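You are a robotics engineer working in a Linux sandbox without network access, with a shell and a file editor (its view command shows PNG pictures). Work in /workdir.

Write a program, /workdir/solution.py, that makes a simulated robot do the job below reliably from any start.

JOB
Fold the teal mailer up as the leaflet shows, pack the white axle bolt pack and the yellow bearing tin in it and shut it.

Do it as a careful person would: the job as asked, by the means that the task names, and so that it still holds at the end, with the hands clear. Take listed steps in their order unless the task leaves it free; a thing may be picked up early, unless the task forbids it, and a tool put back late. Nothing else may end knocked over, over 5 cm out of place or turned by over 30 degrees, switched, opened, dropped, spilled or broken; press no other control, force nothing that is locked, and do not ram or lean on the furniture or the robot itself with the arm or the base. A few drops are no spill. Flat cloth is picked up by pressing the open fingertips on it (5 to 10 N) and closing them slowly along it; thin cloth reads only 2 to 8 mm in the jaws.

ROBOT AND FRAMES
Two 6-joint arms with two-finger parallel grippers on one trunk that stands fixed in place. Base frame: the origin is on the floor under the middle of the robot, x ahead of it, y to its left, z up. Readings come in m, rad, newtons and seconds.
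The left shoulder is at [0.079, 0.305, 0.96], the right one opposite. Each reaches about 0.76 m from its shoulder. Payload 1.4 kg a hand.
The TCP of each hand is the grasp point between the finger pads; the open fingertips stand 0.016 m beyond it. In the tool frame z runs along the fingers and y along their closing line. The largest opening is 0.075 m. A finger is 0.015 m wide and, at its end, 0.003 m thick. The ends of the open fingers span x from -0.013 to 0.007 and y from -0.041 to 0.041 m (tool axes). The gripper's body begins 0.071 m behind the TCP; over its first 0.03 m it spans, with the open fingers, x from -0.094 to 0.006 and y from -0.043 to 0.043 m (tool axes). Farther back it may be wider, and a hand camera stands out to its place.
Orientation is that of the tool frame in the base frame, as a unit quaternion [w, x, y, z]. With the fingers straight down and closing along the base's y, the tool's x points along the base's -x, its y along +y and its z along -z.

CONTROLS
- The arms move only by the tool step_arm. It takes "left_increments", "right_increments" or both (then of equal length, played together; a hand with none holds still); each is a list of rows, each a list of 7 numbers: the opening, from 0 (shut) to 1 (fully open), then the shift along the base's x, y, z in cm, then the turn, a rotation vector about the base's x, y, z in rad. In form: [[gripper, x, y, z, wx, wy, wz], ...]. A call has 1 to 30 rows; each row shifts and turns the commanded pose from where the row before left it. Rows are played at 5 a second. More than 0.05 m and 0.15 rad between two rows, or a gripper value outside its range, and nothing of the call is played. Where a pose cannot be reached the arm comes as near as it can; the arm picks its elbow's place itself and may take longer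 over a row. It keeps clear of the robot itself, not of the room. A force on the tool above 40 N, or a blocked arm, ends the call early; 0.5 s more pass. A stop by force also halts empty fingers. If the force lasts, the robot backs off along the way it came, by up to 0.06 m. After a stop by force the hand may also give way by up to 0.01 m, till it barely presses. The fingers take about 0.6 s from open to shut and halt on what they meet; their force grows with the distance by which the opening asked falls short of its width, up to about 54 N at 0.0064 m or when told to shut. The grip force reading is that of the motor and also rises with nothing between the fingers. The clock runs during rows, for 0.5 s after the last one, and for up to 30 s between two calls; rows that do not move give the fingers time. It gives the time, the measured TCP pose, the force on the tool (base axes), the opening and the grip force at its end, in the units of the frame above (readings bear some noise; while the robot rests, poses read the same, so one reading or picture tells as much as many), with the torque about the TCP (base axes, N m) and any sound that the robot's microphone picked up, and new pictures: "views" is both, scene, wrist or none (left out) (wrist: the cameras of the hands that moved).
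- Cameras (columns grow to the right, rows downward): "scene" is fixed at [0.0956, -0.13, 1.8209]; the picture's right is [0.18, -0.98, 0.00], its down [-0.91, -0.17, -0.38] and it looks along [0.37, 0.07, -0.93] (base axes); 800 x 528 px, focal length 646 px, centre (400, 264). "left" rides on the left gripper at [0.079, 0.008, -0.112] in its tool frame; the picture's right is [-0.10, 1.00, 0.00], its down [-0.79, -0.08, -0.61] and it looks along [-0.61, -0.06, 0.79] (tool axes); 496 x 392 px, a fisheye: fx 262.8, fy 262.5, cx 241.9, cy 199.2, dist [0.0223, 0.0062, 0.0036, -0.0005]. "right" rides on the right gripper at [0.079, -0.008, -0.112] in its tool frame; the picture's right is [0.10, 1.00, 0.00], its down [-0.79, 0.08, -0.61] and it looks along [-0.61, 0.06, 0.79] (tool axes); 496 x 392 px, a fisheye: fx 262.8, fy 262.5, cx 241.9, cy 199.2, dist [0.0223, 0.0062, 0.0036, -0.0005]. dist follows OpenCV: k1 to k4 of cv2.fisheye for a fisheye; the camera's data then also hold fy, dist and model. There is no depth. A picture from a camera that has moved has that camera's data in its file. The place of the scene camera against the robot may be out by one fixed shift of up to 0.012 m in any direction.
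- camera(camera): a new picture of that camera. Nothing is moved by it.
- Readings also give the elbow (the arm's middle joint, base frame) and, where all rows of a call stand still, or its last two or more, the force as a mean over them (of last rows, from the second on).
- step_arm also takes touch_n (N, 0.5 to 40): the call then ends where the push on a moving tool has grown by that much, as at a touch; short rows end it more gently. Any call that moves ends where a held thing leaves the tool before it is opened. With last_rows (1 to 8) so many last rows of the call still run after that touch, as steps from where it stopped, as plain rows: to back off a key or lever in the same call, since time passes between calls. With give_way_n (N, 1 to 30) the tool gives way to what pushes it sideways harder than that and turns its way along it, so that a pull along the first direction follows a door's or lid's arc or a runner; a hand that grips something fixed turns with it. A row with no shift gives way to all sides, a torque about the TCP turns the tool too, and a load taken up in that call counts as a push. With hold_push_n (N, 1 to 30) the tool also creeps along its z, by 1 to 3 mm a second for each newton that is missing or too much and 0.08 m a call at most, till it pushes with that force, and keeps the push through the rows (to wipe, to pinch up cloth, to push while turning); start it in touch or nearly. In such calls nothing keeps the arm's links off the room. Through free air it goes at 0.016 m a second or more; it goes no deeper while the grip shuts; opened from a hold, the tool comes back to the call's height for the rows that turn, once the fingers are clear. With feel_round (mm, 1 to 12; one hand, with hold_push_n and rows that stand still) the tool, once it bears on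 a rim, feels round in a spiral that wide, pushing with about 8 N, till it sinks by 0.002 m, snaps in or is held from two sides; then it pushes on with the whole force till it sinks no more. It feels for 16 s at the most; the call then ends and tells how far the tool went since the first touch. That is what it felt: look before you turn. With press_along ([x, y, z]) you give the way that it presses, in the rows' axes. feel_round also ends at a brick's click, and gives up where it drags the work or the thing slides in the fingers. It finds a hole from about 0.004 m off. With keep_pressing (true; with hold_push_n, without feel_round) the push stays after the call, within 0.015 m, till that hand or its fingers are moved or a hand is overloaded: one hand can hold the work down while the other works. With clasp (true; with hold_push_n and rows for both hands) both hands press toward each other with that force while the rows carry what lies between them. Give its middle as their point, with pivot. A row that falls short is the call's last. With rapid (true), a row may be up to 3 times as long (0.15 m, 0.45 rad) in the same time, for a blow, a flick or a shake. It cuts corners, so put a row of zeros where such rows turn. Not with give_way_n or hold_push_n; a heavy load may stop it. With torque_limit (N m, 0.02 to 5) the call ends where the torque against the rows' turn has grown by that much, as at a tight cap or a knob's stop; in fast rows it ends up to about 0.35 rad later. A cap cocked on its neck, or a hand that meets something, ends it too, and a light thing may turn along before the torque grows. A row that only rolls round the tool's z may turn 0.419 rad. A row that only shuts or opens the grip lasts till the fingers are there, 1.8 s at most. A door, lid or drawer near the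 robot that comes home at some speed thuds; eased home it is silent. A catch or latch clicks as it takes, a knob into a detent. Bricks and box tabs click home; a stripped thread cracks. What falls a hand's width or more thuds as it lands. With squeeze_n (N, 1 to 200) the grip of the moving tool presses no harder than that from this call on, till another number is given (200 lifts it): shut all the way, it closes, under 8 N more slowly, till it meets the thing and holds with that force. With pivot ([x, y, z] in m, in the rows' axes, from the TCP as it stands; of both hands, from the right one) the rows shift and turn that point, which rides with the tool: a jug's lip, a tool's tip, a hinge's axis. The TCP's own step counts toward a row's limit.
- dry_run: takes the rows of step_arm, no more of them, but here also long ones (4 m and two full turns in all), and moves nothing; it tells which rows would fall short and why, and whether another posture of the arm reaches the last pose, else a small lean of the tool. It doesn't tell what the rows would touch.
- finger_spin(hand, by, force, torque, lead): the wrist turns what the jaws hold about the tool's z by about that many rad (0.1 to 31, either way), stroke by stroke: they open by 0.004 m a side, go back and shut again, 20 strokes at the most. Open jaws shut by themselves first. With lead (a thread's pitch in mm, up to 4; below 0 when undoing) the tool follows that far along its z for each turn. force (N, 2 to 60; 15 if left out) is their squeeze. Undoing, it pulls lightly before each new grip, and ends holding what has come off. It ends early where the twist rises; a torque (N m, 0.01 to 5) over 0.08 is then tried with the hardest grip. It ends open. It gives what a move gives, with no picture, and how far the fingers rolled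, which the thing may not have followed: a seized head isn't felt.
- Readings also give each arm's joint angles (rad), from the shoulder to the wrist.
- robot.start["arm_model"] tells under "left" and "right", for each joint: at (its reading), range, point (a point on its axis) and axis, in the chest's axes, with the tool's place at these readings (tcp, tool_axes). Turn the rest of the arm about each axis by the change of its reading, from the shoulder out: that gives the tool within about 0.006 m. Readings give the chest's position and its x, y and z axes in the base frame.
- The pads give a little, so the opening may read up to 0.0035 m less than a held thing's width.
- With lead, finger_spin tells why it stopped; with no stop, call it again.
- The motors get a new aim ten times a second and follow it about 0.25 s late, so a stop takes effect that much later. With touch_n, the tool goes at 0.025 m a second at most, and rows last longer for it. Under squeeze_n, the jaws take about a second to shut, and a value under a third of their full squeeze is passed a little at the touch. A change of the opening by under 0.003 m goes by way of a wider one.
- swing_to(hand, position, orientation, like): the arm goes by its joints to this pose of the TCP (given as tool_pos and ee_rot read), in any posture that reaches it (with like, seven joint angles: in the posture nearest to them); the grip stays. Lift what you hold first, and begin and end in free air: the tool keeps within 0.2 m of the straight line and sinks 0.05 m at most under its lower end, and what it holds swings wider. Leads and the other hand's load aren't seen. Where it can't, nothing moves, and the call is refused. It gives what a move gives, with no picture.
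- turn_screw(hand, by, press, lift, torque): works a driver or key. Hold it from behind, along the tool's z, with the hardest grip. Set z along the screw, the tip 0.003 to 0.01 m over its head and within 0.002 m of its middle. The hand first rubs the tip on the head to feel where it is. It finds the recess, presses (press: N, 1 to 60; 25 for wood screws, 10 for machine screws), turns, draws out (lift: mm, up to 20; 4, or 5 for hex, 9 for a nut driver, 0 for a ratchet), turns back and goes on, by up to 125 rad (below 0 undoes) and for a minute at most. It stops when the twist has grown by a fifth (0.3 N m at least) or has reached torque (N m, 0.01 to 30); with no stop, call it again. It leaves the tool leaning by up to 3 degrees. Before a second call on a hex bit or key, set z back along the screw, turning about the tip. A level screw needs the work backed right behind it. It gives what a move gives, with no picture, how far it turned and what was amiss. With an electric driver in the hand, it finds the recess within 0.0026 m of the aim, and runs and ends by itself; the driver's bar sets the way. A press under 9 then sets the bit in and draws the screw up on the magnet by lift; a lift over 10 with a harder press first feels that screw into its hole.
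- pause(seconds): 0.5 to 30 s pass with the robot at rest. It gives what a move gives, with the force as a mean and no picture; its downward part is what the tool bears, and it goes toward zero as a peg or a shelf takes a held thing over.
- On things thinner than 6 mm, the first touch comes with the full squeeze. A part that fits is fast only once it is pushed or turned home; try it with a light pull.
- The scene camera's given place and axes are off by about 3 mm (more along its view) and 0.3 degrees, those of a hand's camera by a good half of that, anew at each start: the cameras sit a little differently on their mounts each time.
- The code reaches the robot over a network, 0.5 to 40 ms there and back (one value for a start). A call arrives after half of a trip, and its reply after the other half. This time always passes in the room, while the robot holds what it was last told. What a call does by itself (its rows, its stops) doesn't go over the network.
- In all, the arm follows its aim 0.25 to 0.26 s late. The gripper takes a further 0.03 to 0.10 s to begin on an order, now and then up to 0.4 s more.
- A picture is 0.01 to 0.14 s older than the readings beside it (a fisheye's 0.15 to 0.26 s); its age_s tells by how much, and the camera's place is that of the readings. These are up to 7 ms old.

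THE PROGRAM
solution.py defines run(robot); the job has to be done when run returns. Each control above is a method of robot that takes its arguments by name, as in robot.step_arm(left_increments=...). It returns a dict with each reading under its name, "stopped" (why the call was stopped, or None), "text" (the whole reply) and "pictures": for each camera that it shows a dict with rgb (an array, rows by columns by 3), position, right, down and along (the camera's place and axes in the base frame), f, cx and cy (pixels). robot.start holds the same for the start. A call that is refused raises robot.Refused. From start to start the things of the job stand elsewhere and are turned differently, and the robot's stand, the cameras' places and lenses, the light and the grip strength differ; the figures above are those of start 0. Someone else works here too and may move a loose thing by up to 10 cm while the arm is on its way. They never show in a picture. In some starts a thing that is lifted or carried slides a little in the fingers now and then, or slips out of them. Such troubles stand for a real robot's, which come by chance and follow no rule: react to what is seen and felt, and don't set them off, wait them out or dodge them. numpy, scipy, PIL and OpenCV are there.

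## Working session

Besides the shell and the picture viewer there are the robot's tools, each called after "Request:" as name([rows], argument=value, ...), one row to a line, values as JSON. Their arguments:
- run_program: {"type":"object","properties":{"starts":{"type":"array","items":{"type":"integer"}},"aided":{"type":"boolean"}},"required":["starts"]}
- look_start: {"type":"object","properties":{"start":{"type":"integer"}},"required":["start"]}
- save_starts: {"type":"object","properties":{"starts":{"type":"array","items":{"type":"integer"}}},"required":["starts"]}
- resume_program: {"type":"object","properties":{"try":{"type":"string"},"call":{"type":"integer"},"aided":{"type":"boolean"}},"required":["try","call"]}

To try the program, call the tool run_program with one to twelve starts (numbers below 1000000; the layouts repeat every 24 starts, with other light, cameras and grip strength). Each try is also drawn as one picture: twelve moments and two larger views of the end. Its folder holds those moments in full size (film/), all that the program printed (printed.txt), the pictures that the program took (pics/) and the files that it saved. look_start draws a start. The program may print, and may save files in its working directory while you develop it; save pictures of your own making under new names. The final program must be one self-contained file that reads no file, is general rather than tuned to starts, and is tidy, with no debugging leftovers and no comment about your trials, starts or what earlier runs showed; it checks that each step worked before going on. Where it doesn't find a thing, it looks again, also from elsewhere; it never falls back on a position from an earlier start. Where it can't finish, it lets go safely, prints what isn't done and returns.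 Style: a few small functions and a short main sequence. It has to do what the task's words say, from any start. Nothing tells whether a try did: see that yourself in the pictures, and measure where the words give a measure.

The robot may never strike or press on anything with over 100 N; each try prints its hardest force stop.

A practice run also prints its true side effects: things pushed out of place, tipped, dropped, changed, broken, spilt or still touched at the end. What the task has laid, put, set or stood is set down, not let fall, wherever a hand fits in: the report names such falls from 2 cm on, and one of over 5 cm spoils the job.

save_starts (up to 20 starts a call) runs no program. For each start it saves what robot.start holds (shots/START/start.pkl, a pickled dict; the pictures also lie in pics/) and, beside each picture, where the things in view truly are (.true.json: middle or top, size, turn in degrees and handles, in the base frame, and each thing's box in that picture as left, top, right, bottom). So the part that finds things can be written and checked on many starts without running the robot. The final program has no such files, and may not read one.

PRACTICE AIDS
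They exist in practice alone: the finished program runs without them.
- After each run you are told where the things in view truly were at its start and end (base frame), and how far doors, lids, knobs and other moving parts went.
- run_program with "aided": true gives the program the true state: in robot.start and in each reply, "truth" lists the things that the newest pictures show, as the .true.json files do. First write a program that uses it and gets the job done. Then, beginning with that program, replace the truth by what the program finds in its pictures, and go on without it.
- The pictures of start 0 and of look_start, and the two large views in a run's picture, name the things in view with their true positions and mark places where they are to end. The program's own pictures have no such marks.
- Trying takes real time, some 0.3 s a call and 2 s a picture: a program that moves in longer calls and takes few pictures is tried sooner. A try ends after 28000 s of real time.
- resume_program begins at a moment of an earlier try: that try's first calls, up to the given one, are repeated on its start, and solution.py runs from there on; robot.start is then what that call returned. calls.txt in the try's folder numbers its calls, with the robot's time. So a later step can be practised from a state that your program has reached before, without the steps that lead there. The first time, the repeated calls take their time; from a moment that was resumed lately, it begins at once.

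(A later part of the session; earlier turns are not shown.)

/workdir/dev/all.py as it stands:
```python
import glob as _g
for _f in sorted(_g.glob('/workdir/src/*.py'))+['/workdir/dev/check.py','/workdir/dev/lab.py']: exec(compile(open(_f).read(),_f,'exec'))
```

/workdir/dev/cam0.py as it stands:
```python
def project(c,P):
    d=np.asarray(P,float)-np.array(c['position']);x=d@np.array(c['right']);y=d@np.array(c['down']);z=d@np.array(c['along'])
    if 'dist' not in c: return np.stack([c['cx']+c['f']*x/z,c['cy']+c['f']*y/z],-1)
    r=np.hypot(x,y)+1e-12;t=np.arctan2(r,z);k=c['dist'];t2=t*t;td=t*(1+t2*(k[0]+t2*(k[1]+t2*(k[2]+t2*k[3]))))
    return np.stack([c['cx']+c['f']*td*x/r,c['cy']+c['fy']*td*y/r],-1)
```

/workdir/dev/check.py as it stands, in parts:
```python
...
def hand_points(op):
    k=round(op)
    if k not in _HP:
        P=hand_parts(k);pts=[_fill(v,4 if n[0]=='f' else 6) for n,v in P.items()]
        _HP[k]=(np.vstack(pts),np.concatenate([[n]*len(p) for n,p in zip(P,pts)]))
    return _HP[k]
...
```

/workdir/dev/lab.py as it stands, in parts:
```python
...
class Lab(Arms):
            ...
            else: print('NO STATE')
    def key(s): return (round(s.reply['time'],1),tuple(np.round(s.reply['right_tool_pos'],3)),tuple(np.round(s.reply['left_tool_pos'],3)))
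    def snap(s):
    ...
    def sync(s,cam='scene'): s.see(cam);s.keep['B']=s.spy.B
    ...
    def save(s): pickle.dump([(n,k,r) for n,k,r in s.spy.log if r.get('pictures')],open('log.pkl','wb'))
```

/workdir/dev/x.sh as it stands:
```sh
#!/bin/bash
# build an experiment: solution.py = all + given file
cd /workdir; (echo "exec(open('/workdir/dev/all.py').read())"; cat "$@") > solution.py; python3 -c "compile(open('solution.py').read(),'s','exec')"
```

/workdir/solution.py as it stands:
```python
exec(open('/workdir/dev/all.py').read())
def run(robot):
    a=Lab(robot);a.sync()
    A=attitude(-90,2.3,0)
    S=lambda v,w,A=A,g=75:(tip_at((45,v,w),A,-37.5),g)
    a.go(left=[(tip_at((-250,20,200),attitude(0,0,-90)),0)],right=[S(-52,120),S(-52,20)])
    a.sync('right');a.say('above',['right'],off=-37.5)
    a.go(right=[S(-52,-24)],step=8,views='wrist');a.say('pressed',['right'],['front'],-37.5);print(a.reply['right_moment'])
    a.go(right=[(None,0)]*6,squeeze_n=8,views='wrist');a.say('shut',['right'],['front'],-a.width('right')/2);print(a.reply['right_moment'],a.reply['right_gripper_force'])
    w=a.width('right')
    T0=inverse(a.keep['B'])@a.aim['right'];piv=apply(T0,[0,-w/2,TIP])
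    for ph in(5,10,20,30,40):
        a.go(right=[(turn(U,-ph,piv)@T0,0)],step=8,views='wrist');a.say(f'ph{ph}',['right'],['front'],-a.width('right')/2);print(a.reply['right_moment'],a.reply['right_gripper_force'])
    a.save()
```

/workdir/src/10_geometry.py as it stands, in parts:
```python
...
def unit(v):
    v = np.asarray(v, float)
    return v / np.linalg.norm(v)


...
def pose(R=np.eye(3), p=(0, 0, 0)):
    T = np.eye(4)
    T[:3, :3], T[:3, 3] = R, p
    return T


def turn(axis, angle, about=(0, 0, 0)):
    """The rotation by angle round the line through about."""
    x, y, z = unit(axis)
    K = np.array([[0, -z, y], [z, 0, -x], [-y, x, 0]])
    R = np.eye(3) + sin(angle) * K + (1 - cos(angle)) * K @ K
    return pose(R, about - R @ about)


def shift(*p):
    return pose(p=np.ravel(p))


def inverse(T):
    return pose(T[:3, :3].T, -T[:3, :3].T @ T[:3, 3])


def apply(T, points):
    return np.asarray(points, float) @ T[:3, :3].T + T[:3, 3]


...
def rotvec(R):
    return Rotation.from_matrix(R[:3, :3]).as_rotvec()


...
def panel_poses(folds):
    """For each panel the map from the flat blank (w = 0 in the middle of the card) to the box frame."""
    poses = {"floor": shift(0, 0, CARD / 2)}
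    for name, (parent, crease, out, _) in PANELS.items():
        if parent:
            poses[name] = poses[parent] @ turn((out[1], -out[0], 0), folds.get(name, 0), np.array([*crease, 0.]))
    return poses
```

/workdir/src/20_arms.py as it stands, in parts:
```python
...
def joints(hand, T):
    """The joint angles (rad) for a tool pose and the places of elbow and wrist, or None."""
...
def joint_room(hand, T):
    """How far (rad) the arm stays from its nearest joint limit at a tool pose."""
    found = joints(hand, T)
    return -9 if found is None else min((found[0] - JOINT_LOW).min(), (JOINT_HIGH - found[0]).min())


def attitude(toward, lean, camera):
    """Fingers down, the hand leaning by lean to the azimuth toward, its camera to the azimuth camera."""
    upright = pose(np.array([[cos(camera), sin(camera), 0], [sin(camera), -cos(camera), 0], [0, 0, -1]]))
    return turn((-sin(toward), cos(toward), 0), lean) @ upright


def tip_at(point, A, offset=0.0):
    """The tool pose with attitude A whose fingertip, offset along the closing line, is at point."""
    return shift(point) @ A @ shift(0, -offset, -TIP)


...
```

View /tmp/m.png

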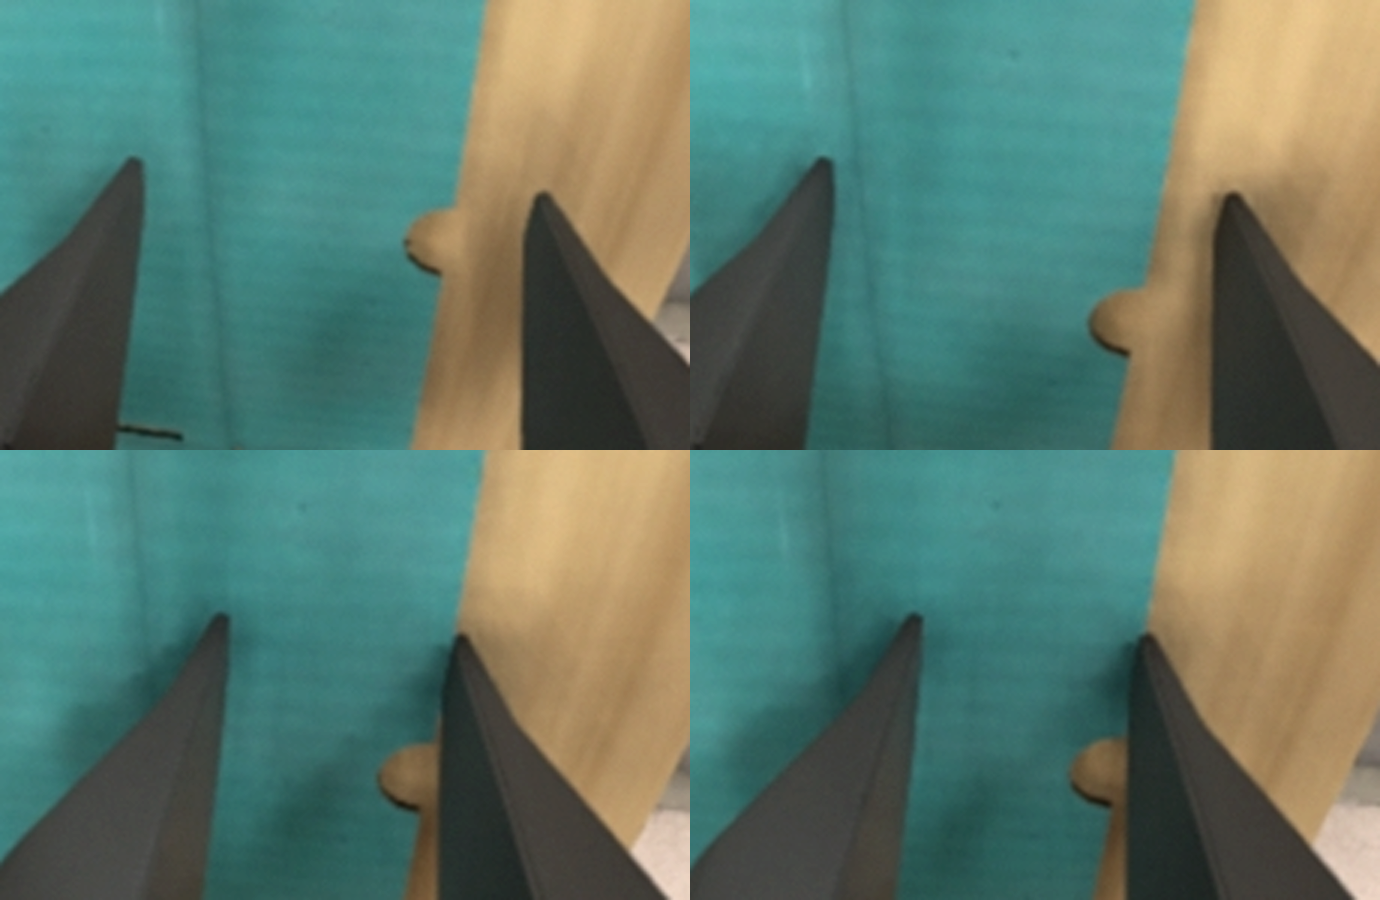

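```bash
cd /workdir && cat > src/30_vision.py <<'E'


# ---------------------------------------------------------------- pictures

class View:
    """One picture with its camera."""

    def __init__(self, picture):
        self.camera = pose(np.c_[picture["right"], picture["down"], picture["along"]],
                           1000 * np.array(picture["position"]))
        self.focal = np.array([picture["f"], picture.get("fy", picture["f"])])
        self.centre = np.array([picture["cx"], picture["cy"]]) - .5
        self.lens = picture.get("dist")
        self.rgb = cv2.GaussianBlur(picture["rgb"].astype(np.float32), (0, 0), .7)
        r, g, b = np.moveaxis(self.rgb, 2, 0)
        self.teal = (g - r) / (g + r + 12)
        self.light = np.log(g + b + 12)
        self.hidden = np.zeros(g.shape, np.uint8)

    def bend(self, angle):
        k, t = self.lens, angle ** 2
        return angle * (1 + t * (k[0] + t * (k[1] + t * (k[2] + t * k[3]))))

    def pixels(self, points):
        q = apply(inverse(self.camera), points)
        if self.lens is None:
            return self.centre + self.focal * q[..., :2] / np.maximum(q[..., 2:], 1)
        radius = np.linalg.norm(q[..., :2], axis=-1, keepdims=True) + 1e-9
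        return self.centre + self.focal * q[..., :2] / radius * self.bend(np.arctan2(radius, q[..., 2:]))

    def rays(self, pixels):
        q = (np.asarray(pixels, float) - self.centre) / self.focal
        ahead = np.ones_like(q[..., :1])
        if self.lens is not None:
            angle = radius = np.linalg.norm(q, axis=-1, keepdims=True) + 1e-9
            for _ in range(5):
                angle = angle * radius / self.bend(angle)
            q, ahead = q / radius * np.sin(angle), np.cos(angle)
        return np.concatenate([q, ahead], -1) @ self.camera[:3, :3].T

    def sample(self, image, pixels, outside=0):
        at = np.asarray(pixels, np.float32).reshape(len(pixels), -1, 2)
        how = cv2.INTER_NEAREST if image.dtype == np.uint8 else cv2.INTER_LINEAR
        found = cv2.remap(image, at, None, how, borderMode=cv2.BORDER_CONSTANT, borderValue=outside)
        return found.reshape(np.shape(pixels)[:-1] + image.shape[2:])

    def hide(self, points):
        """Marks what lies behind the convex hull of the points as unknown."""
        points = points[apply(inverse(self.camera), points)[:, 2] > 5]
        if len(points) > 2:
            cv2.fillConvexPoly(self.hidden, cv2.convexHull(np.int32(self.pixels(points).clip(-3000, 3000))), 1)


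def block(x, y, z):
    return np.array([(a, b, c) for a in np.linspace(*x, 3) for b in np.linspace(*y, 3) for c in np.linspace(*z, 3)])


def hide_hand(view, hand, T, width, own):
    """Hides the hand and its arm in the view; own tells that the camera rides on this hand."""
    m = 1.5 if own else 8
    for s in (-1, 1):
        levels = [block((back - m, 6 + m), (s * (width / 2 - m), s * (width / 2 + thick + m)), (z + m, z + m))
                  for z, back, thick in ((16, -3, 1), (9, -11, 4), (-24, -38, 14), (-66, -97, 27))]
        for lower, upper in zip(levels, levels[1:]):
            view.hide(apply(T, np.vstack([lower, upper])))
    for y in range(-60, 60, 20):
        view.hide(apply(T, block((-100 - m, 8 + m), (y - m, y + 20 + m), (-100, -62 + m))))
    found = None if own else joints(hand, T)
    if found:
        elbow, knuckle, wrist = found[1]
        ball = block((-38, 38), (-38, 38), (-38, 38))
        view.hide(apply(T, block((-20, 105), (-25, 25), (-140, -95))))
        chain = [np.array([80, -300 * SIDE[hand], 960]), elbow, knuckle, wrist, apply(T, [-44, 0, -100])]
        for a, b in zip(chain, chain[1:]):
            view.hide(np.vstack([a + ball, (a + b) / 2 + ball, b + ball]))


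# ---------------------------------------------------------------- the mailer in pictures

NAMES = list(PANELS)


def build_outline(spacing=4.0):
    """Points along all panel borders: place, way along, way out, panel; and a map of the flat blank."""
    place, along, out, owner = [], [], [], []
    flat = np.full((1000, 1000), -1, np.int8)
    for k, (_, _, _, outline) in enumerate(PANELS.values()):
        corners = np.array(outline, float)
        cv2.fillPoly(flat, [np.int32(8 * (2 * corners + (500, 300)))], k, shift=3)
        hand = np.sign(cv2.contourArea(np.float32(corners), True))
        for a, b in zip(corners, np.roll(corners, -1, 0)):
            n = int(np.linalg.norm(b - a) / spacing)
            for t in (np.arange(n) + .5) / max(n, 1):
                d = unit(b - a)
                place.append([*(a + t * (b - a)), 0])
                along.append([*d, 0])
                out.append([hand * d[1], -hand * d[0], 0])
                owner.append(k)
    return np.array(place), np.array(along), np.array(out), np.array(owner), flat


EDGE_PLACE, EDGE_ALONG, EDGE_OUT, EDGE_OWNER, FLAT = build_outline()
CARRIES = np.eye(len(NAMES), dtype=bool)
for child, name in enumerate(NAMES[1:], 1):
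    CARRIES[:, child] |= CARRIES[:, NAMES.index(PANELS[name][0])]


def placed_panels(view, box, folds):
    """The pose of each panel's face that is turned to the camera, and which face it is (1: inner)."""
    poses = [box @ T for T in panel_poses(folds).values()]
    faces = np.array([np.sign((view.camera[:3, 3] - T[:3, 3]) @ T[:3, 2]) for T in poses])
    return np.array([T @ shift(0, 0, f * CARD / 2) for T, f in zip(poses, faces)]), faces


def cast(view, poses, pixels):
    """The panel that each pixel shows, or -1."""
    rays = view.rays(pixels)
    seen, depth = np.full(len(rays), -1), np.full(len(rays), np.inf)
    for k, T in enumerate(poses):
        eye, way = apply(inverse(T), view.camera[:3, 3]), rays @ T[:3, :3]
        t = -eye[2] / np.where(way[:, 2] == 0, 1e-9, way[:, 2])
        cell = np.rint((2 * (eye[:2] + t[:, None] * way[:, :2]) + (500, 300)).clip(0, 999)).astype(int)
        hit = (t > 0) & (t < depth) & (FLAT[cell[:, 1], cell[:, 0]] == k)
        seen[hit], depth[hit] = k, t[hit]
    return seen


def visible_edges(view, box, folds):
    """The border points in sight: place, pixel, pixel normal, panel, and the panel beyond (-1: none)."""
    poses, faces = placed_panels(view, box, folds)
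    R = poses[EDGE_OWNER, :3, :3]
    place = np.einsum("nij,nj->ni", R, EDGE_PLACE) + poses[EDGE_OWNER, :3, 3]
    pixel = view.pixels(place)
    along, out = (view.pixels(place + np.einsum("nij,nj->ni", R, way)) - pixel for way in (EDGE_ALONG, EDGE_OUT))
    normal = along[:, ::-1] * (1, -1) / (np.linalg.norm(along, axis=1, keepdims=True) + 1e-9)
    normal *= np.sign((normal * out).sum(1, keepdims=True))
    keep = view.sample(view.hidden, pixel, 1) == 0
    place, pixel, normal, owner = place[keep], pixel[keep], normal[keep], EDGE_OWNER[keep]
    if not keep.any():
        return place, pixel, normal, owner, owner
    inner, beyond, farther = cast(view, poses, np.vstack([pixel + d * normal for d in (-1.5, 2, 6)])).reshape(3, -1)
    beyond = np.where(beyond < 0, farther, beyond)
    facing = poses[:, :3, 2] * faces[:, None]
    alike = (beyond >= 0) & (faces[owner] == faces[beyond]) & ((facing[owner] * facing[beyond]).sum(1) > cos(25))
    keep = (inner == owner) & ~alike
    return place[keep], pixel[keep], normal[keep], owner[keep], beyond[keep]


def edge_strengths(view, pixel, normal, beyond, reach):
    """How much each step along the normals, up to reach pixels, looks like the border: 0 to 1."""
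    line = pixel[:, None] + np.arange(-reach - 3, reach + 4)[:, None] * normal[:, None]
    teal, light = view.sample(view.teal, line), view.sample(view.light, line)
    covered = view.sample(view.hidden, line, 1) > 0
    inside, outside = teal[:, :-6], teal[:, 6:]
    rim = (teal[:, 2:-4] - teal[:, 4:-2]) / .12 * (outside < .09)
    step = abs(light[:, 2:-4] - light[:, 4:-2] + light[:, 1:-5] - light[:, 5:-1]) / .4 * (outside > .09)
    strength = np.where(beyond[:, None] < 0, rim, step) * (inside > .12) * ~(covered[:, :-6] | covered[:, 6:])
    return strength.clip(0, None)


def find_edges(view, pixel, normal, beyond, reach):
    """How far along its normal each border point truly lies, and the trust in it."""
    strength = edge_strengths(view, pixel, normal, beyond, reach)
    steps = np.arange(-reach, reach + 1)
    peak = (strength >= np.roll(strength, 1, 1)) & (strength >= np.roll(strength, -1, 1))
    best = (np.minimum(strength, 1) * peak * (1 - .5 * abs(steps) / reach) + .01 * strength).argmax(1)
    a, b, c = (strength[np.arange(len(best)), (best + d).clip(0, 2 * reach)] for d in (-1, 0, 1))
    offset = steps[best] + ((c - a) / (2 * np.maximum(2 * b - a - c, 1e-6))).clip(-.5, .5)
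    return offset, np.where(b > .25, np.minimum(b, 1), 0) * np.where(beyond < 0, 1, .5)


def fit_mailer(view, box, folds, about, spread, loose, reaches=(40, 30, 20, 14, 9, 6, 4, 3, 3)):
    """Draws the model onto the picture's edges.

    spread: how far the box may be off, three shifts and three turns round the point about;
    loose: the same for the creases. Gives the box, the folds and the share of border points that fit.
    """
    folds, creases = dict(folds), [NAMES.index(n) for n in loose]
    prior = 1 / np.array([*spread, *loose.values()], float) ** 2
    moved = np.zeros(len(prior))
    for reach in reaches:
        place, pixel, normal, owner, beyond = visible_edges(view, box, folds)
        if len(place) < 12:
            return box, folds, 0.0
        offset, trust = find_edges(view, pixel, normal, beyond, reach)
        trust = trust * np.where(beyond < 0, 1, min(1, (6 / reach) ** 2))
        pull = np.stack([((view.pixels(place + e) - pixel) * normal).sum(1) for e in np.eye(3)], 1)
        columns = [pull, np.radians(np.cross(place - about, pull))]
        poses = panel_poses(folds)
        for k in creases:
            _, crease, out, _ = PANELS[NAMES[k]]
            T = box @ poses[NAMES[k]]
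            swing = np.cross(T[:3, :3] @ (out[1], -out[0], 0), place - apply(T, [*crease, 0]))
            columns.append(np.radians((swing * pull).sum(1) * CARRIES[k, owner])[:, None])
        J, change = np.hstack(columns), np.zeros(len(prior))
        for scale in np.geomspace(reach, max(reach / 5, .8), 6):
            weight = trust / (1 + ((offset - J @ change) / scale) ** 2) ** 2 / (3 * scale) ** 2
            change = np.linalg.solve((J.T * weight) @ J + np.diag(prior), (J.T * weight) @ offset - prior * moved)
        moved += change
        box = shift(change[:3]) @ turn(change[3:6] + 1e-12, np.linalg.norm(change[3:6]), about) @ box
        for k, d in zip(creases, change[6:]):
            folds[NAMES[k]] = folds.get(NAMES[k], 0) + d
    fits = (trust > 0) & (abs(offset - J @ change) < 1.6)
    return box, folds, float(fits[beyond < 0].sum() / ((beyond < 0).sum() + 10))
E
cat > dev/e8.py <<'E'
def run(robot):
    a=Lab(robot);a.sync();rs=np.random.RandomState(1)
    for i in range(22):
        w={}
        for h,s in SIDE.items():
            while True:
                T=tip_at((s*rs.uniform(110,170),rs.uniform(-100,120),rs.uniform(60,110)),attitude(90-90*s+rs.uniform(-100,50)*s,rs.uniform(0,45),-90+s*rs.uniform(-25,100)))
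                X=a.keep['B']@T;pts=apply(T,hand_points(75)[0])
                if joint_room(h,X)>.15 and pts[:,2].min()>45 and (s*pts[:,0]).min()>15 and apply(a.keep['B'],pts)[:,0].min()>190 and pts[:,1].max()<230: break
            w[h]=[(T,[0,75][i%2]),(T,None)]
        a.go(**w,views='wrist')
        a.spy.log[-1][2]['aim']=dict(a.aim);a.spy.log[-1][2]['B']=a.spy.B
    a.save()
E
dev/x.sh dev/e8.py
```

```text
(no output)
```

Request:
run_program(starts=[4,17], aided=true)

```text
start 4: the program ran to its end; ended at 56 s after 23 calls; force stops 0; side effects: none; picture: runs/019_start4/film.png
truly, at the start (base frame, m): teal mailer middle [0.408, -0.007, 0.741], turned -87.0 degrees; white axle bolt pack middle [0.44, -0.298, 0.751], turned -17.0 degrees; teal mailer inside top [0.412, -0.006, 0.743], turned -87.0 degrees; yellow bearing tin middle [0.468, 0.393, 0.75], turned 156.0 degrees; teal mailer right front ear middle [0.325, -0.133, 0.741], turned to -0.0 degrees (shut 90.0, open 0.0); teal mailer left inner wall middle [0.398, 0.186, 0.741], turned to 0.0 degrees (shut 90.0, open 0.0); teal mailer front wall middle [0.318, -0.011, 0.741], turned to 0.0 degrees (shut 90.0, open 0.0); teal mailer left wall top middle [0.4, 0.154, 0.741], turned to 0.0 degrees (shut 90.0, open 0.0); teal mailer left front ear middle [0.313, 0.111, 0.741], turned to -0.0 degrees (shut 90.0, open 0.0); teal mailer left outer wall middle [0.402, 0.121, 0.741], turned to 0.0 degrees (shut 90.0, open 0.0); teal mailer right outer wall middle [0.415, -0.134, 0.741], turned to 0.0 degrees (shut 90.0, open 0.0); teal mailer right wall top middle [0.417, -0.167, 0.741], turned to 0.0 degrees (shut 90.0, open 0.0); teal mailer right inner wall middle [0.418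, -0.199, 0.741], turned to 0.0 degrees (shut 90.0, open 0.0); teal mailer left back ear middle [0.492, 0.12, 0.741], turned to 0.0 degrees (shut 90.0, open 0.0); teal mailer right back ear middle [0.504, -0.124, 0.741], turned to 0.0 degrees (shut 90.0, open 0.0); teal mailer back wall middle [0.499, -0.002, 0.741], turned to -0.0 degrees (shut 90.0, open 0.0)
truly, at the end (base frame, m): teal mailer middle [0.408, -0.007, 0.741], turned -87.0 degrees; white axle bolt pack middle [0.44, -0.298, 0.751], turned -17.0 degrees; teal mailer inside top [0.412, -0.006, 0.743], turned -87.0 degrees; yellow bearing tin middle [0.468, 0.393, 0.75], turned 156.0 degrees; teal mailer left wall top middle [0.4, 0.154, 0.741], turned to 0.0 degrees (shut 90.0, open 0.0); teal mailer left outer wall middle [0.402, 0.121, 0.741], turned to 0.0 degrees (shut 90.0, open 0.0); teal mailer right back ear middle [0.504, -0.124, 0.741], turned to 0.0 degrees (shut 90.0, open 0.0); teal mailer left inner wall middle [0.398, 0.186, 0.741], turned to 0.0 degrees (shut 90.0, open 0.0); teal mailer right outer wall middle [0.415, -0.134, 0.741], turned to 0.0 degrees (shut 90.0, open 0.0); teal mailer right wall top middle [0.417, -0.167, 0.741], turned to 0.0 degrees (shut 90.0, open 0.0); teal mailer left back ear middle [0.492, 0.12, 0.741], turned to 0.0 degrees (shut 90.0, open 0.0); teal mailer right inner wall middle [0.418, -0.199, 0.741], turned to 0.0 degrees (shut 90.0, open 0.0); teal mailer left front ear middle [0.313, 0.111, 0.741], turned to -0.0 degrees (shut 90.0, open 0.0); teal mailer right lid wing middle [0.596, -0.106, 0.741], turned to 0.0 degrees (shut 90.0, open 0.0); teal mailer back wall middle [0.499, -0.002, 0.741], turned to -0.0 degrees (shut 90.0, open 0.0);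 teal mailer right front ear middle [0.325, -0.133, 0.741], turned to -0.0 degrees (shut 90.0, open 0.0)
truly, parts that move: teal mailer right front ear turns from 90 (shut) to 0 (open) degrees: -0 at the start, -0 to -0 on the way, -0 at the end; teal mailer left inner wall turns from 90 (shut) to 0 (open) degrees: 0 at the start, 0 to 0 on the way, 0 at the end; teal mailer front wall turns from 90 (shut) to 0 (open) degrees: 0 at the start, 0 to 0 on the way, 0 at the end; teal mailer left wall top turns from 90 (shut) to 0 (open) degrees: 0 at the start, 0 to 0 on the way, 0 at the end; teal mailer left front ear turns from 90 (shut) to 0 (open) degrees: -0 at the start, -0 to -0 on the way, -0 at the end; teal mailer left outer wall turns from 90 (shut) to 0 (open) degrees: 0 at the start, 0 to 0 on the way, 0 at the end; teal mailer right outer wall turns from 90 (shut) to 0 (open) degrees: 0 at the start, 0 to 0 on the way, 0 at the end; teal mailer right wall top turns from 90 (shut) to 0 (open) degrees: 0 at the start, 0 to 0 on the way, 0 at the end

start 17: the program ran to its end; ended at 56 s after 23 calls; force stops 0; side effects: none; picture: runs/019_start17/film.png
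truly, at the start (base frame, m): teal mailer middle [0.435, -0.026, 0.741], turned -84.0 degrees; white axle bolt pack middle [0.382, -0.457, 0.751], turned 125.0 degrees; teal mailer inside top [0.439, -0.026, 0.743], turned -84.0 degrees; yellow bearing tin middle [0.396, 0.294, 0.75], turned -65.0 degrees; teal mailer left front ear middle [0.333, 0.085, 0.741], turned to -0.0 degrees (shut 90.0, open 0.0); teal mailer front wall middle [0.345, -0.036, 0.741], turned to 0.0 degrees (shut 90.0, open 0.0); teal mailer left outer wall middle [0.421, 0.101, 0.741], turned to 0.0 degrees (shut 90.0, open 0.0); teal mailer left wall top middle [0.418, 0.133, 0.741], turned to 0.0 degrees (shut 90.0, open 0.0); teal mailer left inner wall middle [0.414, 0.166, 0.741], turned to 0.0 degrees (shut 90.0, open 0.0); paste pot middle [0.576, -0.485, 0.761], turned -100.0 degrees; teal mailer left back ear middle [0.511, 0.105, 0.741], turned to 0.0 degrees (shut 90.0, open 0.0); teal mailer right front ear middle [0.36, -0.158, 0.741], turned to -0.0 degrees (shut 90.0, open 0.0); teal mailer back wall middle [0.526, -0.016, 0.741], turned to -0.0 degrees (shut 90.0, open 0.0); teal mailer right outer wall middle [0.45, -0.154, 0.741], turned to 0.0 degrees (shut 90.0, open 0.0); lube dropper middle [0.676, -0.49, 0.779], turned 90.0 degrees; teal mailer right inner wall middle [0.457, -0.218, 0.741], turned to 0.0 degrees (shut 90.0, open 0.0)
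truly, at the end (base frame, m): teal mailer middle [0.435, -0.026, 0.741], turned -84.0 degrees; white axle bolt pack middle [0.382, -0.457, 0.751], turned 125.0 degrees; teal mailer inside top [0.439, -0.026, 0.743], turned -84.0 degrees; yellow bearing tin middle [0.396, 0.294, 0.75], turned -65.0 degrees; teal mailer left back ear middle [0.511, 0.105, 0.741], turned to 0.0 degrees (shut 90.0, open 0.0); teal mailer left wall top middle [0.418, 0.133, 0.741], turned to 0.0 degrees (shut 90.0, open 0.0); teal mailer left inner wall middle [0.414, 0.166, 0.741], turned to 0.0 degrees (shut 90.0, open 0.0); teal mailer right front ear middle [0.36, -0.158, 0.741], turned to -0.0 degrees (shut 90.0, open 0.0); teal mailer left outer wall middle [0.421, 0.101, 0.741], turned to 0.0 degrees (shut 90.0, open 0.0); teal mailer left lid wing middle [0.604, 0.102, 0.741], turned to 0.0 degrees (shut 90.0, open 0.0); teal mailer right wall top middle [0.453, -0.186, 0.741], turned to 0.0 degrees (shut 90.0, open 0.0); teal mailer right outer wall middle [0.45, -0.154, 0.741], turned to 0.0 degrees (shut 90.0, open 0.0); teal mailer right inner wall middle [0.457, -0.218, 0.741], turned to 0.0 degrees (shut 90.0, open 0.0); teal mailer back wall middle [0.526, -0.016, 0.741], turned to -0.0 degrees (shut 90.0, open 0.0); teal mailer front wall middle [0.345, -0.036, 0.741], turned to 0.0 degrees (shut 90.0, open 0.0); teal mailer left front ear middle [0.333, 0.085, 0.741], turned to -0.0 degrees (shut 90.0, open 0.0)
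truly, parts that move: teal mailer left front ear turns from 90 (shut) to 0 (open) degrees: -0 at the start, -0 to -0 on the way, -0 at the end; teal mailer front wall turns from 90 (shut) to 0 (open) degrees: 0 at the start, 0 to 0 on the way, 0 at the end; teal mailer left outer wall turns from 90 (shut) to 0 (open) degrees: 0 at the start, 0 to 0 on the way, 0 at the end; teal mailer left wall top turns from 90 (shut) to 0 (open) degrees: 0 at the start, 0 to 0 on the way, 0 at the end; teal mailer left inner wall turns from 90 (shut) to 0 (open) degrees: 0 at the start, 0 to 0 on the way, 0 at the end; teal mailer left back ear turns from 90 (shut) to 0 (open) degrees: 0 at the start, 0 to 0 on the way, 0 at the end; teal mailer right front ear turns from 90 (shut) to 0 (open) degrees: -0 at the start, -0 to -0 on the way, -0 at the end; teal mailer back wall turns from 90 (shut) to 0 (open) degrees: -0 at the start, -0 to -0 on the way, -0 at the end
```

```bash
cd /workdir && cat >> dev/check.py <<'E'
def overlay(view,box,folds,text=''):
    im=(255*(view.rgb[...,::-1]/255)**.7).clip(0,255).astype(np.uint8).copy()
    im[view.hidden>0]=im[view.hidden>0]*.7+np.array([60,0,60])
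    _,px,_,_,bey=visible_edges(view,box,folds)
    for p,b in zip(px,bey): cv2.circle(im,tuple(int(v) for v in np.rint(p)),1 if b<0 else 0,(0,0,255) if b<0 else (0,255,255),-1)
    cv2.putText(im,text,(4,14),0,.5,(255,255,255),1);return im
def read_tool(r,h):
    w,x,y,z=r[h+'_ee_rot'];return pose(Rotation.from_quat([x,y,z,w]).as_matrix(),1000*np.array(r[h+'_tool_pos']))
def grid(ims,cols,out='/tmp/m.png',sc=1):
    h=max(i.shape[0] for i in ims);w=max(i.shape[1] for i in ims)
    G=np.zeros((h*((len(ims)+cols-1)//cols),w*cols,3),np.uint8)
    for k,i in enumerate(ims): G[k//cols*h:k//cols*h+i.shape[0],k%cols*w:k%cols*w+i.shape[1]]=i
    cv2.imwrite(out,cv2.resize(G,None,fx=sc,fy=sc,interpolation=cv2.INTER_AREA) if sc!=1 else G)
E
cat > dev/t.py <<'E'
exec(open('/workdir/dev/all.py').read())
np.set_printoptions(suppress=True,linewidth=200)
ims=[];D={}
for run in('019_start4','019_start17'):
  L=pickle.load(open(f'runs/{run}/log.pkl','rb'))[1:]
  for h in HANDS:
    for i,(n,k,r) in enumerate(L):
        v=View(r['pictures'][h]);t0=_time.time()
        for g in HANDS: hide_hand(v,g,read_tool(r,g),1000*r[g+'_width'],g==h)
        T=read_tool(r,h);tip=apply(T,[0,0,TIP])
        B,f,q=fit_mailer(v,r['B'],{},tip,(8,8,8,5,5,5),{})
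        true=r['B']@inverse(B)@T;E=inverse(T)@true
        D.setdefault((run,h),[]).append((np.array(r[h+'_joint angles'])[[0,1,3,4,5,6]],T,true,q,r['aim'][h]))
        if i<7: print(run,h[0],i,f'{q:.2f} {_time.time()-t0:.2f}s','tool frame',apply(E,[0,0,TIP]).round(1)-[0,0,TIP],np.degrees(rotvec(E)).round(1),'world',(apply(true,[0,0,TIP])-tip).round(1),np.degrees(rotvec(true@inverse(T))).round(1))
        if i<3: ims.append(overlay(v,B,f,f'{h} {i} {q:.2f}'))
    print(np.array([d[3] for d in D[run,h]]).round(2))
grid(ims,3);pickle.dump(D,open('/tmp/D.pkl','wb'))
E
python3 dev/t.py
```

```text
019_start4 l 0 0.89 0.21s tool frame [ 0.5  5.5 -1.8] [-2.4  0.3  2. ] world [-2.2  5.2  1.3] [ 2.4  0.9 -1.9]
019_start4 l 1 0.91 0.16s tool frame [ 2.5  2.6 -1.1] [-0.8  2.1  1.8] world [-0.1  3.7 -0.1] [ 2.   0.5 -2. ]
019_start4 l 2 0.93 0.16s tool frame [ 3.7  3.1 -0.5] [0.9 1.8 2.2] world [2.4 4.1 0.9] [ 1.9  1.2 -2. ]
019_start4 l 3 0.93 0.15s tool frame [-0.4  7.7 -2.2] [-2.3  0.8  2.2] world [1.1 7.9 0.9] [ 2.4  0.2 -2.3]
019_start4 l 4 0.93 0.14s tool frame [ 2.4  6.8 -1.7] [-1.3  1.5  2.2] world [2.2 6.9 1.6] [ 2.   0.3 -2.1]
019_start4 l 5 0.94 0.16s tool frame [ 3.7  3.8 -0.4] [-1.6  1.6  2.8] world [-1.9  4.6 -2. ] [ 3.4  0.8 -1. ]
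019_start4 l 6 0.89 0.19s tool frame [1.8 2.9 0. ] [-2.   1.2  2. ] world [-1.7  2.8 -1. ] [ 2.3  0.5 -2.1]
[0.89 0.91 0.93 0.93 0.93 0.94 0.89 0.95 0.93 0.92 0.95 0.92 0.9  0.92 0.93 0.88 0.93 0.92 0.93 0.91 0.96 0.91]
019_start4 r 0 0.93 0.20s tool frame [-4.4  5.7 -2.7] [ 2.6 -3.6  1.3] world [-3.5  5.4  4.3] [ 2.3 -3.4 -2.2]
019_start4 r 1 0.87 0.19s tool frame [-3.2  3.7  1.8] [ 2.5 -4.   1.8] world [-2.2  4.7 -0.6] [ 2.  -3.6 -2.8]
019_start4 r 2 0.94 0.20s tool frame [ 1.7  5.8 -3.6] [-0.5 -4.1 -0. ] world [-4.   2.7  5.1] [ 1.8 -3.3 -1.6]
019_start4 r 3 0.94 0.19s tool frame [-6.4  6.1 -8.1] [ 1.7 -4.   3.3] world [-6.3  7.4  7. ] [ 4.1 -2.9 -2. ]
019_start4 r 4 0.93 0.19s tool frame [ 4.3  2.  -2.8] [-1.3 -3.6 -1. ] world [-4.4  0.2  3.1] [ 1.  -3.5 -1.5]
019_start4 r 5 0.95 0.19s tool frame [ 3.6  1.7 -3.7] [ 0.8 -4.1  0.1] world [-4.1 -1.7  3.1] [ 0.8 -3.4 -2.4]
019_start4 r 6 0.93 0.20s tool frame [ 0.1  2.7 -1.8] [ 1.9 -4.2  1.7] world [-2.   1.4  2.2] [ 1.6 -3.8 -2.7]
[0.93 0.87 0.94 0.94 0.93 0.95 0.93 0.92 0.95 0.87 0.92 0.9  0.94 0.92 0.94 0.93 0.93 0.92 0.95 0.91 0.93 0.9 ]
019_start17 l 0 0.90 0.18s tool frame [-4.   0.9  1. ] [-0.7 -1.  -4.8] world [ 3.6  2.1 -0.8] [ 0.5 -0.4  4.9]
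019_start17 l 1 0.90 0.19s tool frame [-0.5 -0.5  0.3] [-1.4  0.1 -4.6] world [ 0.1 -0.8 -0. ] [1.  0.7 4.7]
019_start17 l 2 0.94 0.15s tool frame [ 2.4 -0.4  1.4] [-0.9  0.4 -5. ] world [-0.7  2.3 -1.4] [-0.1 -0.9  5. ]
019_start17 l 3 0.92 0.17s tool frame [-4.5  4.4  0.8] [-1.2 -1.  -4.8] world [ 4.7  4.  -1.4] [ 1.1 -0.3  4.9]
019_start17 l 4 0.93 0.17s tool frame [0.1 2.5 1.8] [-1.4 -0.7 -5.1] world [ 1.4  2.  -1.8] [ 0.5 -1.2  5.1]
019_start17 l 5 0.94 0.16s tool frame [-2.   0.1 -0.4] [-0.9 -0.6 -4.8] world [ 1.3 -0.2  1.6] [-2.6 -0.3  4.1]
019_start17 l 6 0.93 0.17s tool frame [-1.1  0.3  1. ] [-1.3 -0.5 -4.7] world [ 1.2  0.1 -0.9] [0.8 1.  4.8]
[0.9  0.9  0.94 0.92 0.93 0.94 0.93 0.94 0.93 0.92 0.95 0.9  0.92 0.92 0.93 0.93 0.93 0.9  0.91 0.91 0.92 0.94]
019_start17 r 0 0.94 0.19s tool frame [ 1.5  6.6 -1.9] [0.6 0.1 7.3] world [-6.8  0.7  1.7] [ 0.3  1.8 -7.1]
019_start17 r 1 0.89 0.15s tool frame [ 1.   4.7 -1.6] [ 0.2 -0.8  7.3] world [-4.3  0.5  2.6] [-0.7  0.7 -7.3]
019_start17 r 2 0.93 0.18s tool frame [-0.1  4.5 -1.3] [ 0.2 -0.4  6.7] world [-1.8  3.1  3.1] [ 0.8  3.  -6. ]
019_start17 r 3 0.93 0.16s tool frame [-0.8  5.3 -3.9] [ 0.5 -0.1  7.4] world [-5.9  2.4  2. ] [ 3.   0.5 -6.7]
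019_start17 r 4 0.93 0.17s tool frame [-0.4  3.7 -0.8] [-0.1 -0.5  6.5] world [0.3 2.3 3. ] [ 0.5  3.8 -5.2]
019_start17 r 5 0.95 0.16s tool frame [ 2.4  4.3 -2.2] [ 0.4 -0.4  7.4] world [-4.   1.2  3.4] [-0.1  3.7 -6.4]
019_start17 r 6 0.94 0.16s tool frame [ 1.4  4.8 -1. ] [ 0.5 -0.1  7.4] world [-4.4  2.   1.5] [-0.3  1.5 -7.3]
[0.94 0.89 0.93 0.93 0.93 0.95 0.94 0.94 0.95 0.94 0.9  0.91 0.93 0.94 0.93 0.95 0.93 0.95 0.93 0.93 0.91 0.94]
```

View /tmp/m.png

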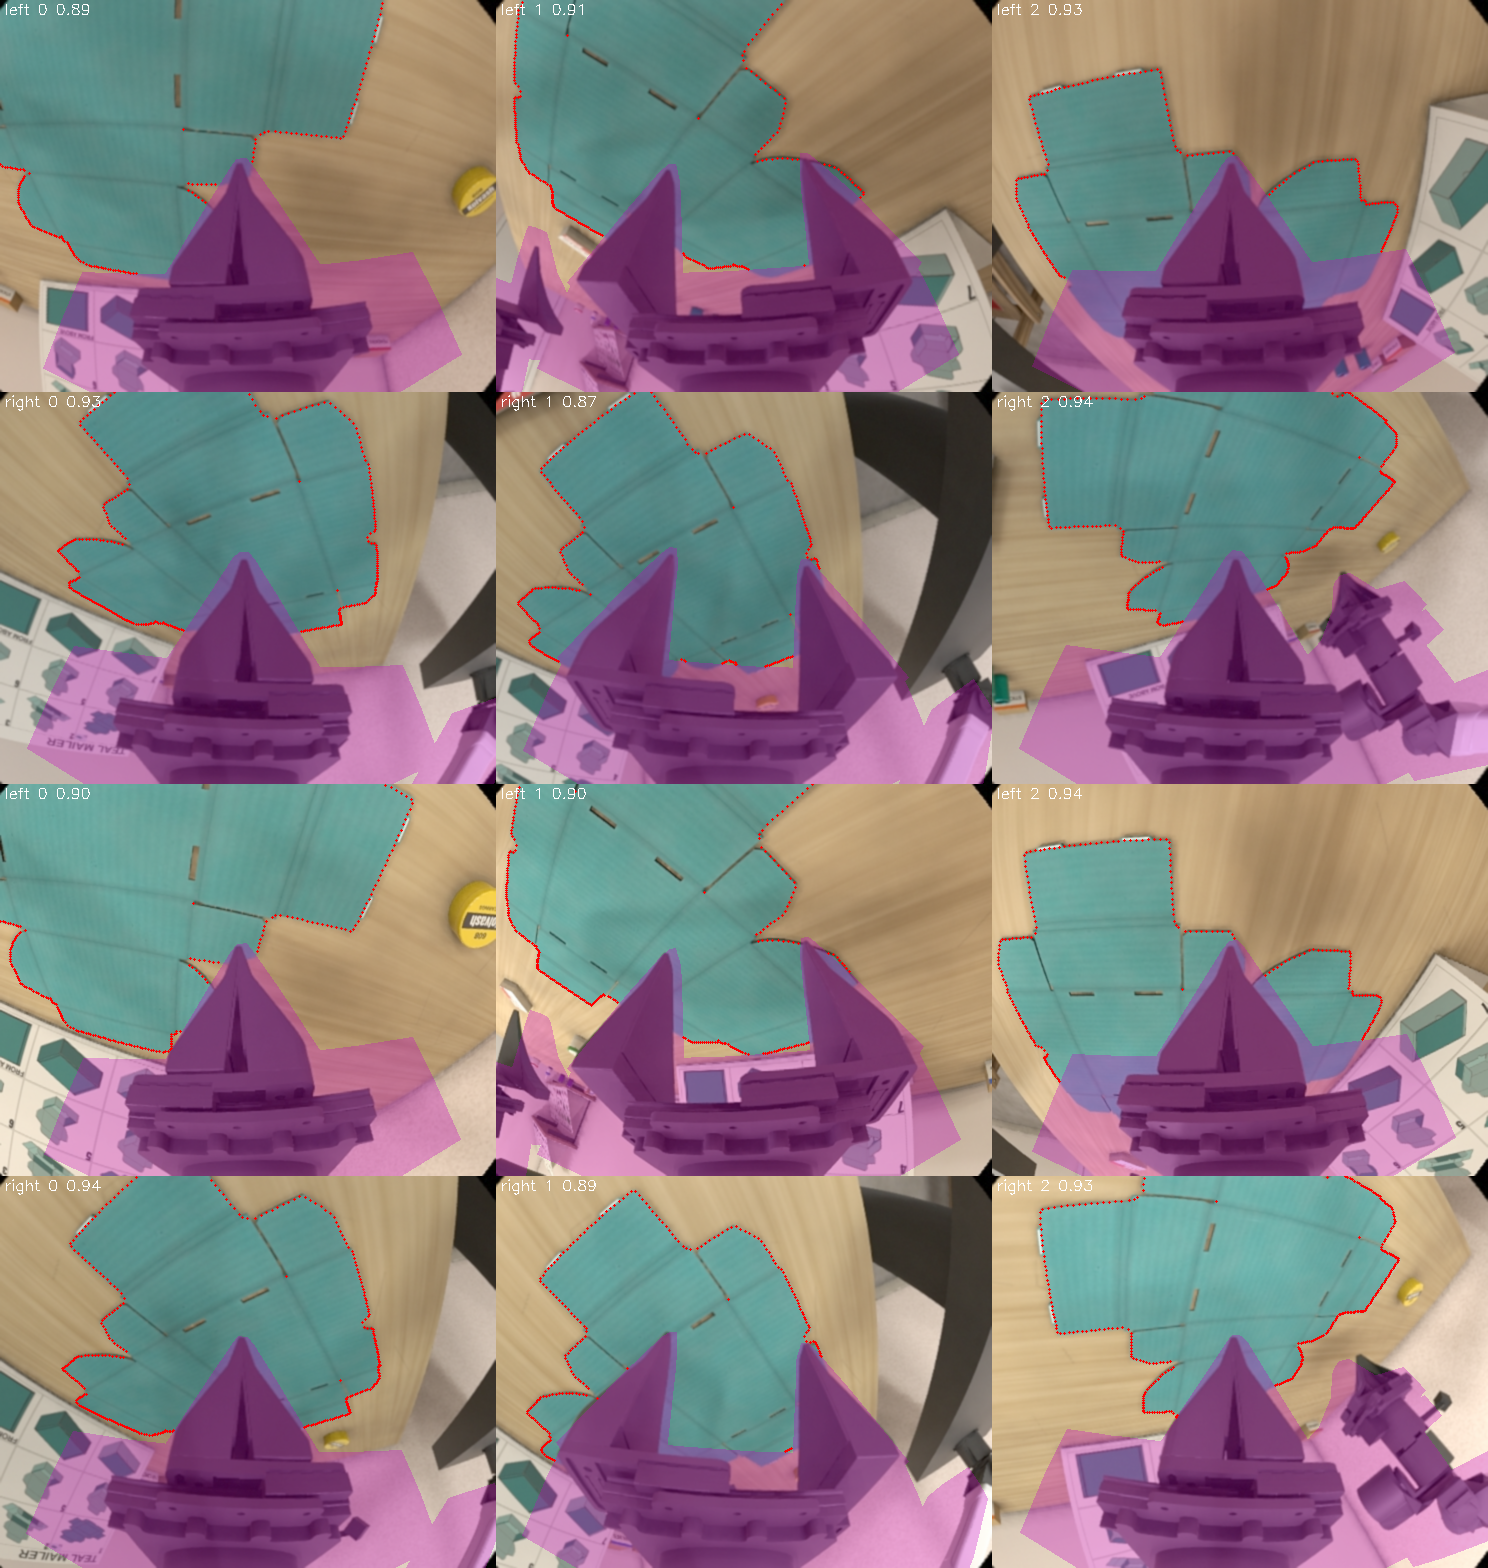

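```bash
cd /workdir && cat > dev/t.py <<'E'
exec(open('/workdir/dev/all.py').read())
np.set_printoptions(suppress=True,linewidth=200,precision=1)
D=pickle.load(open('/tmp/D.pkl','rb'))
def axes(h,T):
    q,(E,J,Wr)=joints(h,T);b=np.array([60,-300*SIDE[h],960.]);e=unit((Wr-b)*[1,1,0]);n=np.cross(W,e)
    return [(W,b),(n,b+20*e),(n,E),(n,J),(unit(np.cross(n,Wr-J)),Wr),(T[:3,2],Wr)],(b,E,J,Wr)
for key,d in D.items():
  h=key[1]
  for mode in('const tool','joints','joints+tool','joints+tool+box','+grav','+sign'):
    A=[];Y=[]
    for q,T,true,qq,aim in d:
        tip=apply(T,[0,0,TIP]);ax,(b,E,J,Wr)=axes(h,T)
        tw=lambda a,p:np.r_[np.radians(np.cross(a,tip-p)),a]
        S=[tw(a,p) for a,p in ax];cols=[]
        tool=[np.r_[T[:3,i],0,0,0] for i in range(3)]+[tw(T[:3,i],tip) for i in range(3)]
        if mode=='const tool': cols=tool
        else: cols=list(S)
        if mode not in('const tool','joints'): cols+=tool
        if mode in('joints+tool+box','+grav','+sign'): cols+=[np.r_[U,0,0,0],np.r_[V,0,0,0],np.r_[W,0,0,0]]
        ms=[((b+E)/2,1.4,1),((E+J)/2,1,2),(J,.45,3),(Wr,.4,4),(apply(T,[-40,0,-100]),.8,5)]
        tq=[sum(m*np.cross(p-pp,-W)@a for p,m,k in ms if k>=i)/100 for i,(a,pp) in enumerate(ax)]
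        if mode in('+grav','+sign'): cols+=[S[i]*tq[i] for i in(1,2,3,4)]
        if mode=='+sign': cols+=[S[i]*np.tanh(tq[i]*10) for i in(3,4)]
        A.append(np.array(cols).T);Y.append(np.r_[apply(true,[0,0,TIP])-tip,np.degrees(rotvec(true@inverse(T)))])
    A=np.array(A);Y=np.array(Y);w=np.array([1,1,1,2,2,2.])
    M=(A*w[:,None]).reshape(-1,A.shape[2]);x=np.linalg.solve(M.T@M+.05*np.eye(M.shape[1]),M.T@(Y*w).ravel())
    print(key,f'{mode:16s}',(Y-A@x).std(0),x if mode!='const tool' else Y.std(0))
  print('tracking err',np.array([T[:3,3]-aim[:3,3] for q,T,true,qq,aim in d]).std(0),np.array([T[:3,3]-aim[:3,3] for q,T,true,qq,aim in d]).mean(0),np.degrees([rotvec(T@inverse(aim)) for q,T,true,qq,aim in d]).std(0))
E
python3 dev/t.py
```

```text
('019_start4', 'left') const tool       [1.5 1.7 1.3 0.5 0.9 0.3] [1.8 1.6 1.9 0.5 0.4 0.5]
('019_start4', 'left') joints           [1.3 1.7 1.  0.2 0.2 0.2] [-0.3  0.7 -1.3  1.8 -1.6  2.1]
('019_start4', 'left') joints+tool      [0.9 1.7 1.2 0.4 0.2 0.2] [-0.4  0.6 -1.   1.4 -1.6  1.4 -0.1  1.1 -1.3  0.2  0.3  0.5]
('019_start4', 'left') joints+tool+box  [0.8 0.9 0.8 0.2 0.2 0.2] [-0.7  0.1  0.1  1.5 -1.5  1.4  0.3  1.3 -1.  -0.2 -0.3  0.3  7.3  0.3  1. ]
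('019_start4', 'left') +grav            [0.5 0.8 0.8 0.2 0.2 0.2] [-0.9 -0.6 -0.8  1.5 -1.5  1.3  0.4  1.4  1.1 -0.1 -0.2  0.2  8.1  1.1  1.3  0.   0.2  0.6  0.5]
('019_start4', 'left') +sign            [0.5 0.8 0.8 0.2 0.2 0.2] [-0.9 -0.6 -0.7  1.5 -1.5  1.3  0.5  1.3  1.1 -0.1 -0.2  0.3  8.1  1.1  1.3  0.   0.2  0.4 -1.   0.1  0.3]
tracking err [1.1 1.1 1.8] [-0.6  0.9  1.3] [0.2 0.4 0.4]
('019_start4', 'right') const tool       [2.1 2.1 4.6 1.6 0.8 1.2] [1.5 2.2 3.8 0.9 0.5 0.4]
('019_start4', 'right') joints           [3.8 3.2 3.7 0.2 0.3 0.3] [ 0.2 -3.3  4.7 -4.7 -0.2  2.2]
('019_start4', 'right') joints+tool      [2.4 3.  3.2 0.9 0.5 0.6] [ 0.6 -1.6  2.8 -3.7 -0.4  0.9  4.1 -0.8 -4.9  0.8 -1.7  1.5]
('019_start4', 'right') joints+tool+box  [1.  0.9 1.2 0.1 0.2 0.3] [ -0.2  -0.4   0.1  -4.3  -0.1   1.2   2.9   0.3   0.2  -0.2  -0.1   1.  -19.3  -0.7   1.8]
('019_start4', 'right') +grav            [1.  0.8 1.2 0.1 0.2 0.3] [ -0.2  -0.5  -0.5  -4.3  -0.    1.2   2.8   0.1   0.8  -0.2  -0.1   1.1 -19.6  -1.5   1.7   0.    0.1   0.3  -0.1]
('019_start4', 'right') +sign            [1.  0.8 1.2 0.1 0.2 0.3] [ -0.1  -0.5  -0.6  -4.3  -0.    1.2   2.8   0.1   0.9  -0.2  -0.1   1.1 -19.6  -1.6   1.7   0.    0.1   0.3   0.3  -0.   -0.1]
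tracking err [1.8 0.7 2.4] [1.2 0.4 0. ] [0.3 0.4 0.4]
('019_start17', 'left') const tool       [2.  1.4 1.  0.3 0.5 0.2] [1.9 1.4 1.2 1.1 1.1 0.4]
('019_start17', 'left') joints           [0.8 1.9 1.1 0.2 0.2 0.2] [ 0.1  0.   0.1 -0.4 -1.2 -4.6]
('019_start17', 'left') joints+tool      [0.9 1.2 0.9 0.2 0.2 0.2] [-0.  -0.2  0.3 -0.1 -1.3 -2.5 -1.9 -0.3  1.1  0.  -0.4 -2.3]
('019_start17', 'left') joints+tool+box  [0.7 1.  0.8 0.2 0.2 0.2] [-0.8 -0.  -0.4  0.1 -1.2 -2.9 -2.1 -0.4  1.2 -0.2 -0.2 -2.6  0.3  7.1 -1.4]
('019_start17', 'left') +grav            [0.6 0.9 0.8 0.2 0.2 0.2] [-0.9 -0.6 -1.1  0.1 -1.2 -2.9 -2.1 -0.3  2.4 -0.2 -0.2 -2.7  1.1  7.6 -2.   0.   0.2  0.4  0.4]
('019_start17', 'left') +sign            [0.6 0.9 0.8 0.2 0.2 0.2] [-0.9 -0.6 -1.   0.  -1.2 -3.  -1.9 -0.3  2.5 -0.1 -0.2 -2.7  1.   7.5 -1.8  0.   0.2  0.2 -2.   0.1  0.5]
tracking err [1.  1.  2.1] [-0.5 -0.1  1.5] [0.2 0.4 0.3]
('019_start17', 'right') const tool       [1.3 1.1 1.6 0.4 0.3 0.3] [3.  1.7 1.3 1.8 1.4 0.7]
('019_start17', 'right') joints           [1.4 1.2 1.8 0.3 0.3 0.3] [ 0.1 -0.5  0.4 -0.2  0.4  7.3]
('019_start17', 'right') joints+tool      [1.  1.2 1.4 0.4 0.3 0.3] [ 0.2 -0.   0.1  0.   0.7  4.6 -1.3  2.6 -2.4 -0.1 -0.7  2.6]
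('019_start17', 'right') joints+tool+box  [1.  1.  0.7 0.3 0.3 0.3] [-0.   0.5 -0.4 -0.4  0.5  4.6 -1.5  2.5  0.2 -0.2 -0.2  2.6 -4.8 -1.2  3.1]
('019_start17', 'right') +grav            [0.6 1.  0.7 0.3 0.2 0.3] [-0.1 -0.3 -1.2 -0.4  0.5  4.5 -1.6  2.3  1.7 -0.2 -0.1  2.7 -5.1 -1.4  2.2  0.   0.2  0.7  0.1]
('019_start17', 'right') +sign            [0.6 1.  0.7 0.3 0.2 0.3] [-0.1 -0.2 -1.1 -0.4  0.5  4.5 -1.6  2.3  1.7 -0.2 -0.1  2.7 -5.  -1.4  2.5  0.   0.1  0.5  0.3  0.1 -0.1]
tracking err [0.9 0.7 1.8] [ 0.4 -0.6  0.6] [0.3 0.3 0.4]
```

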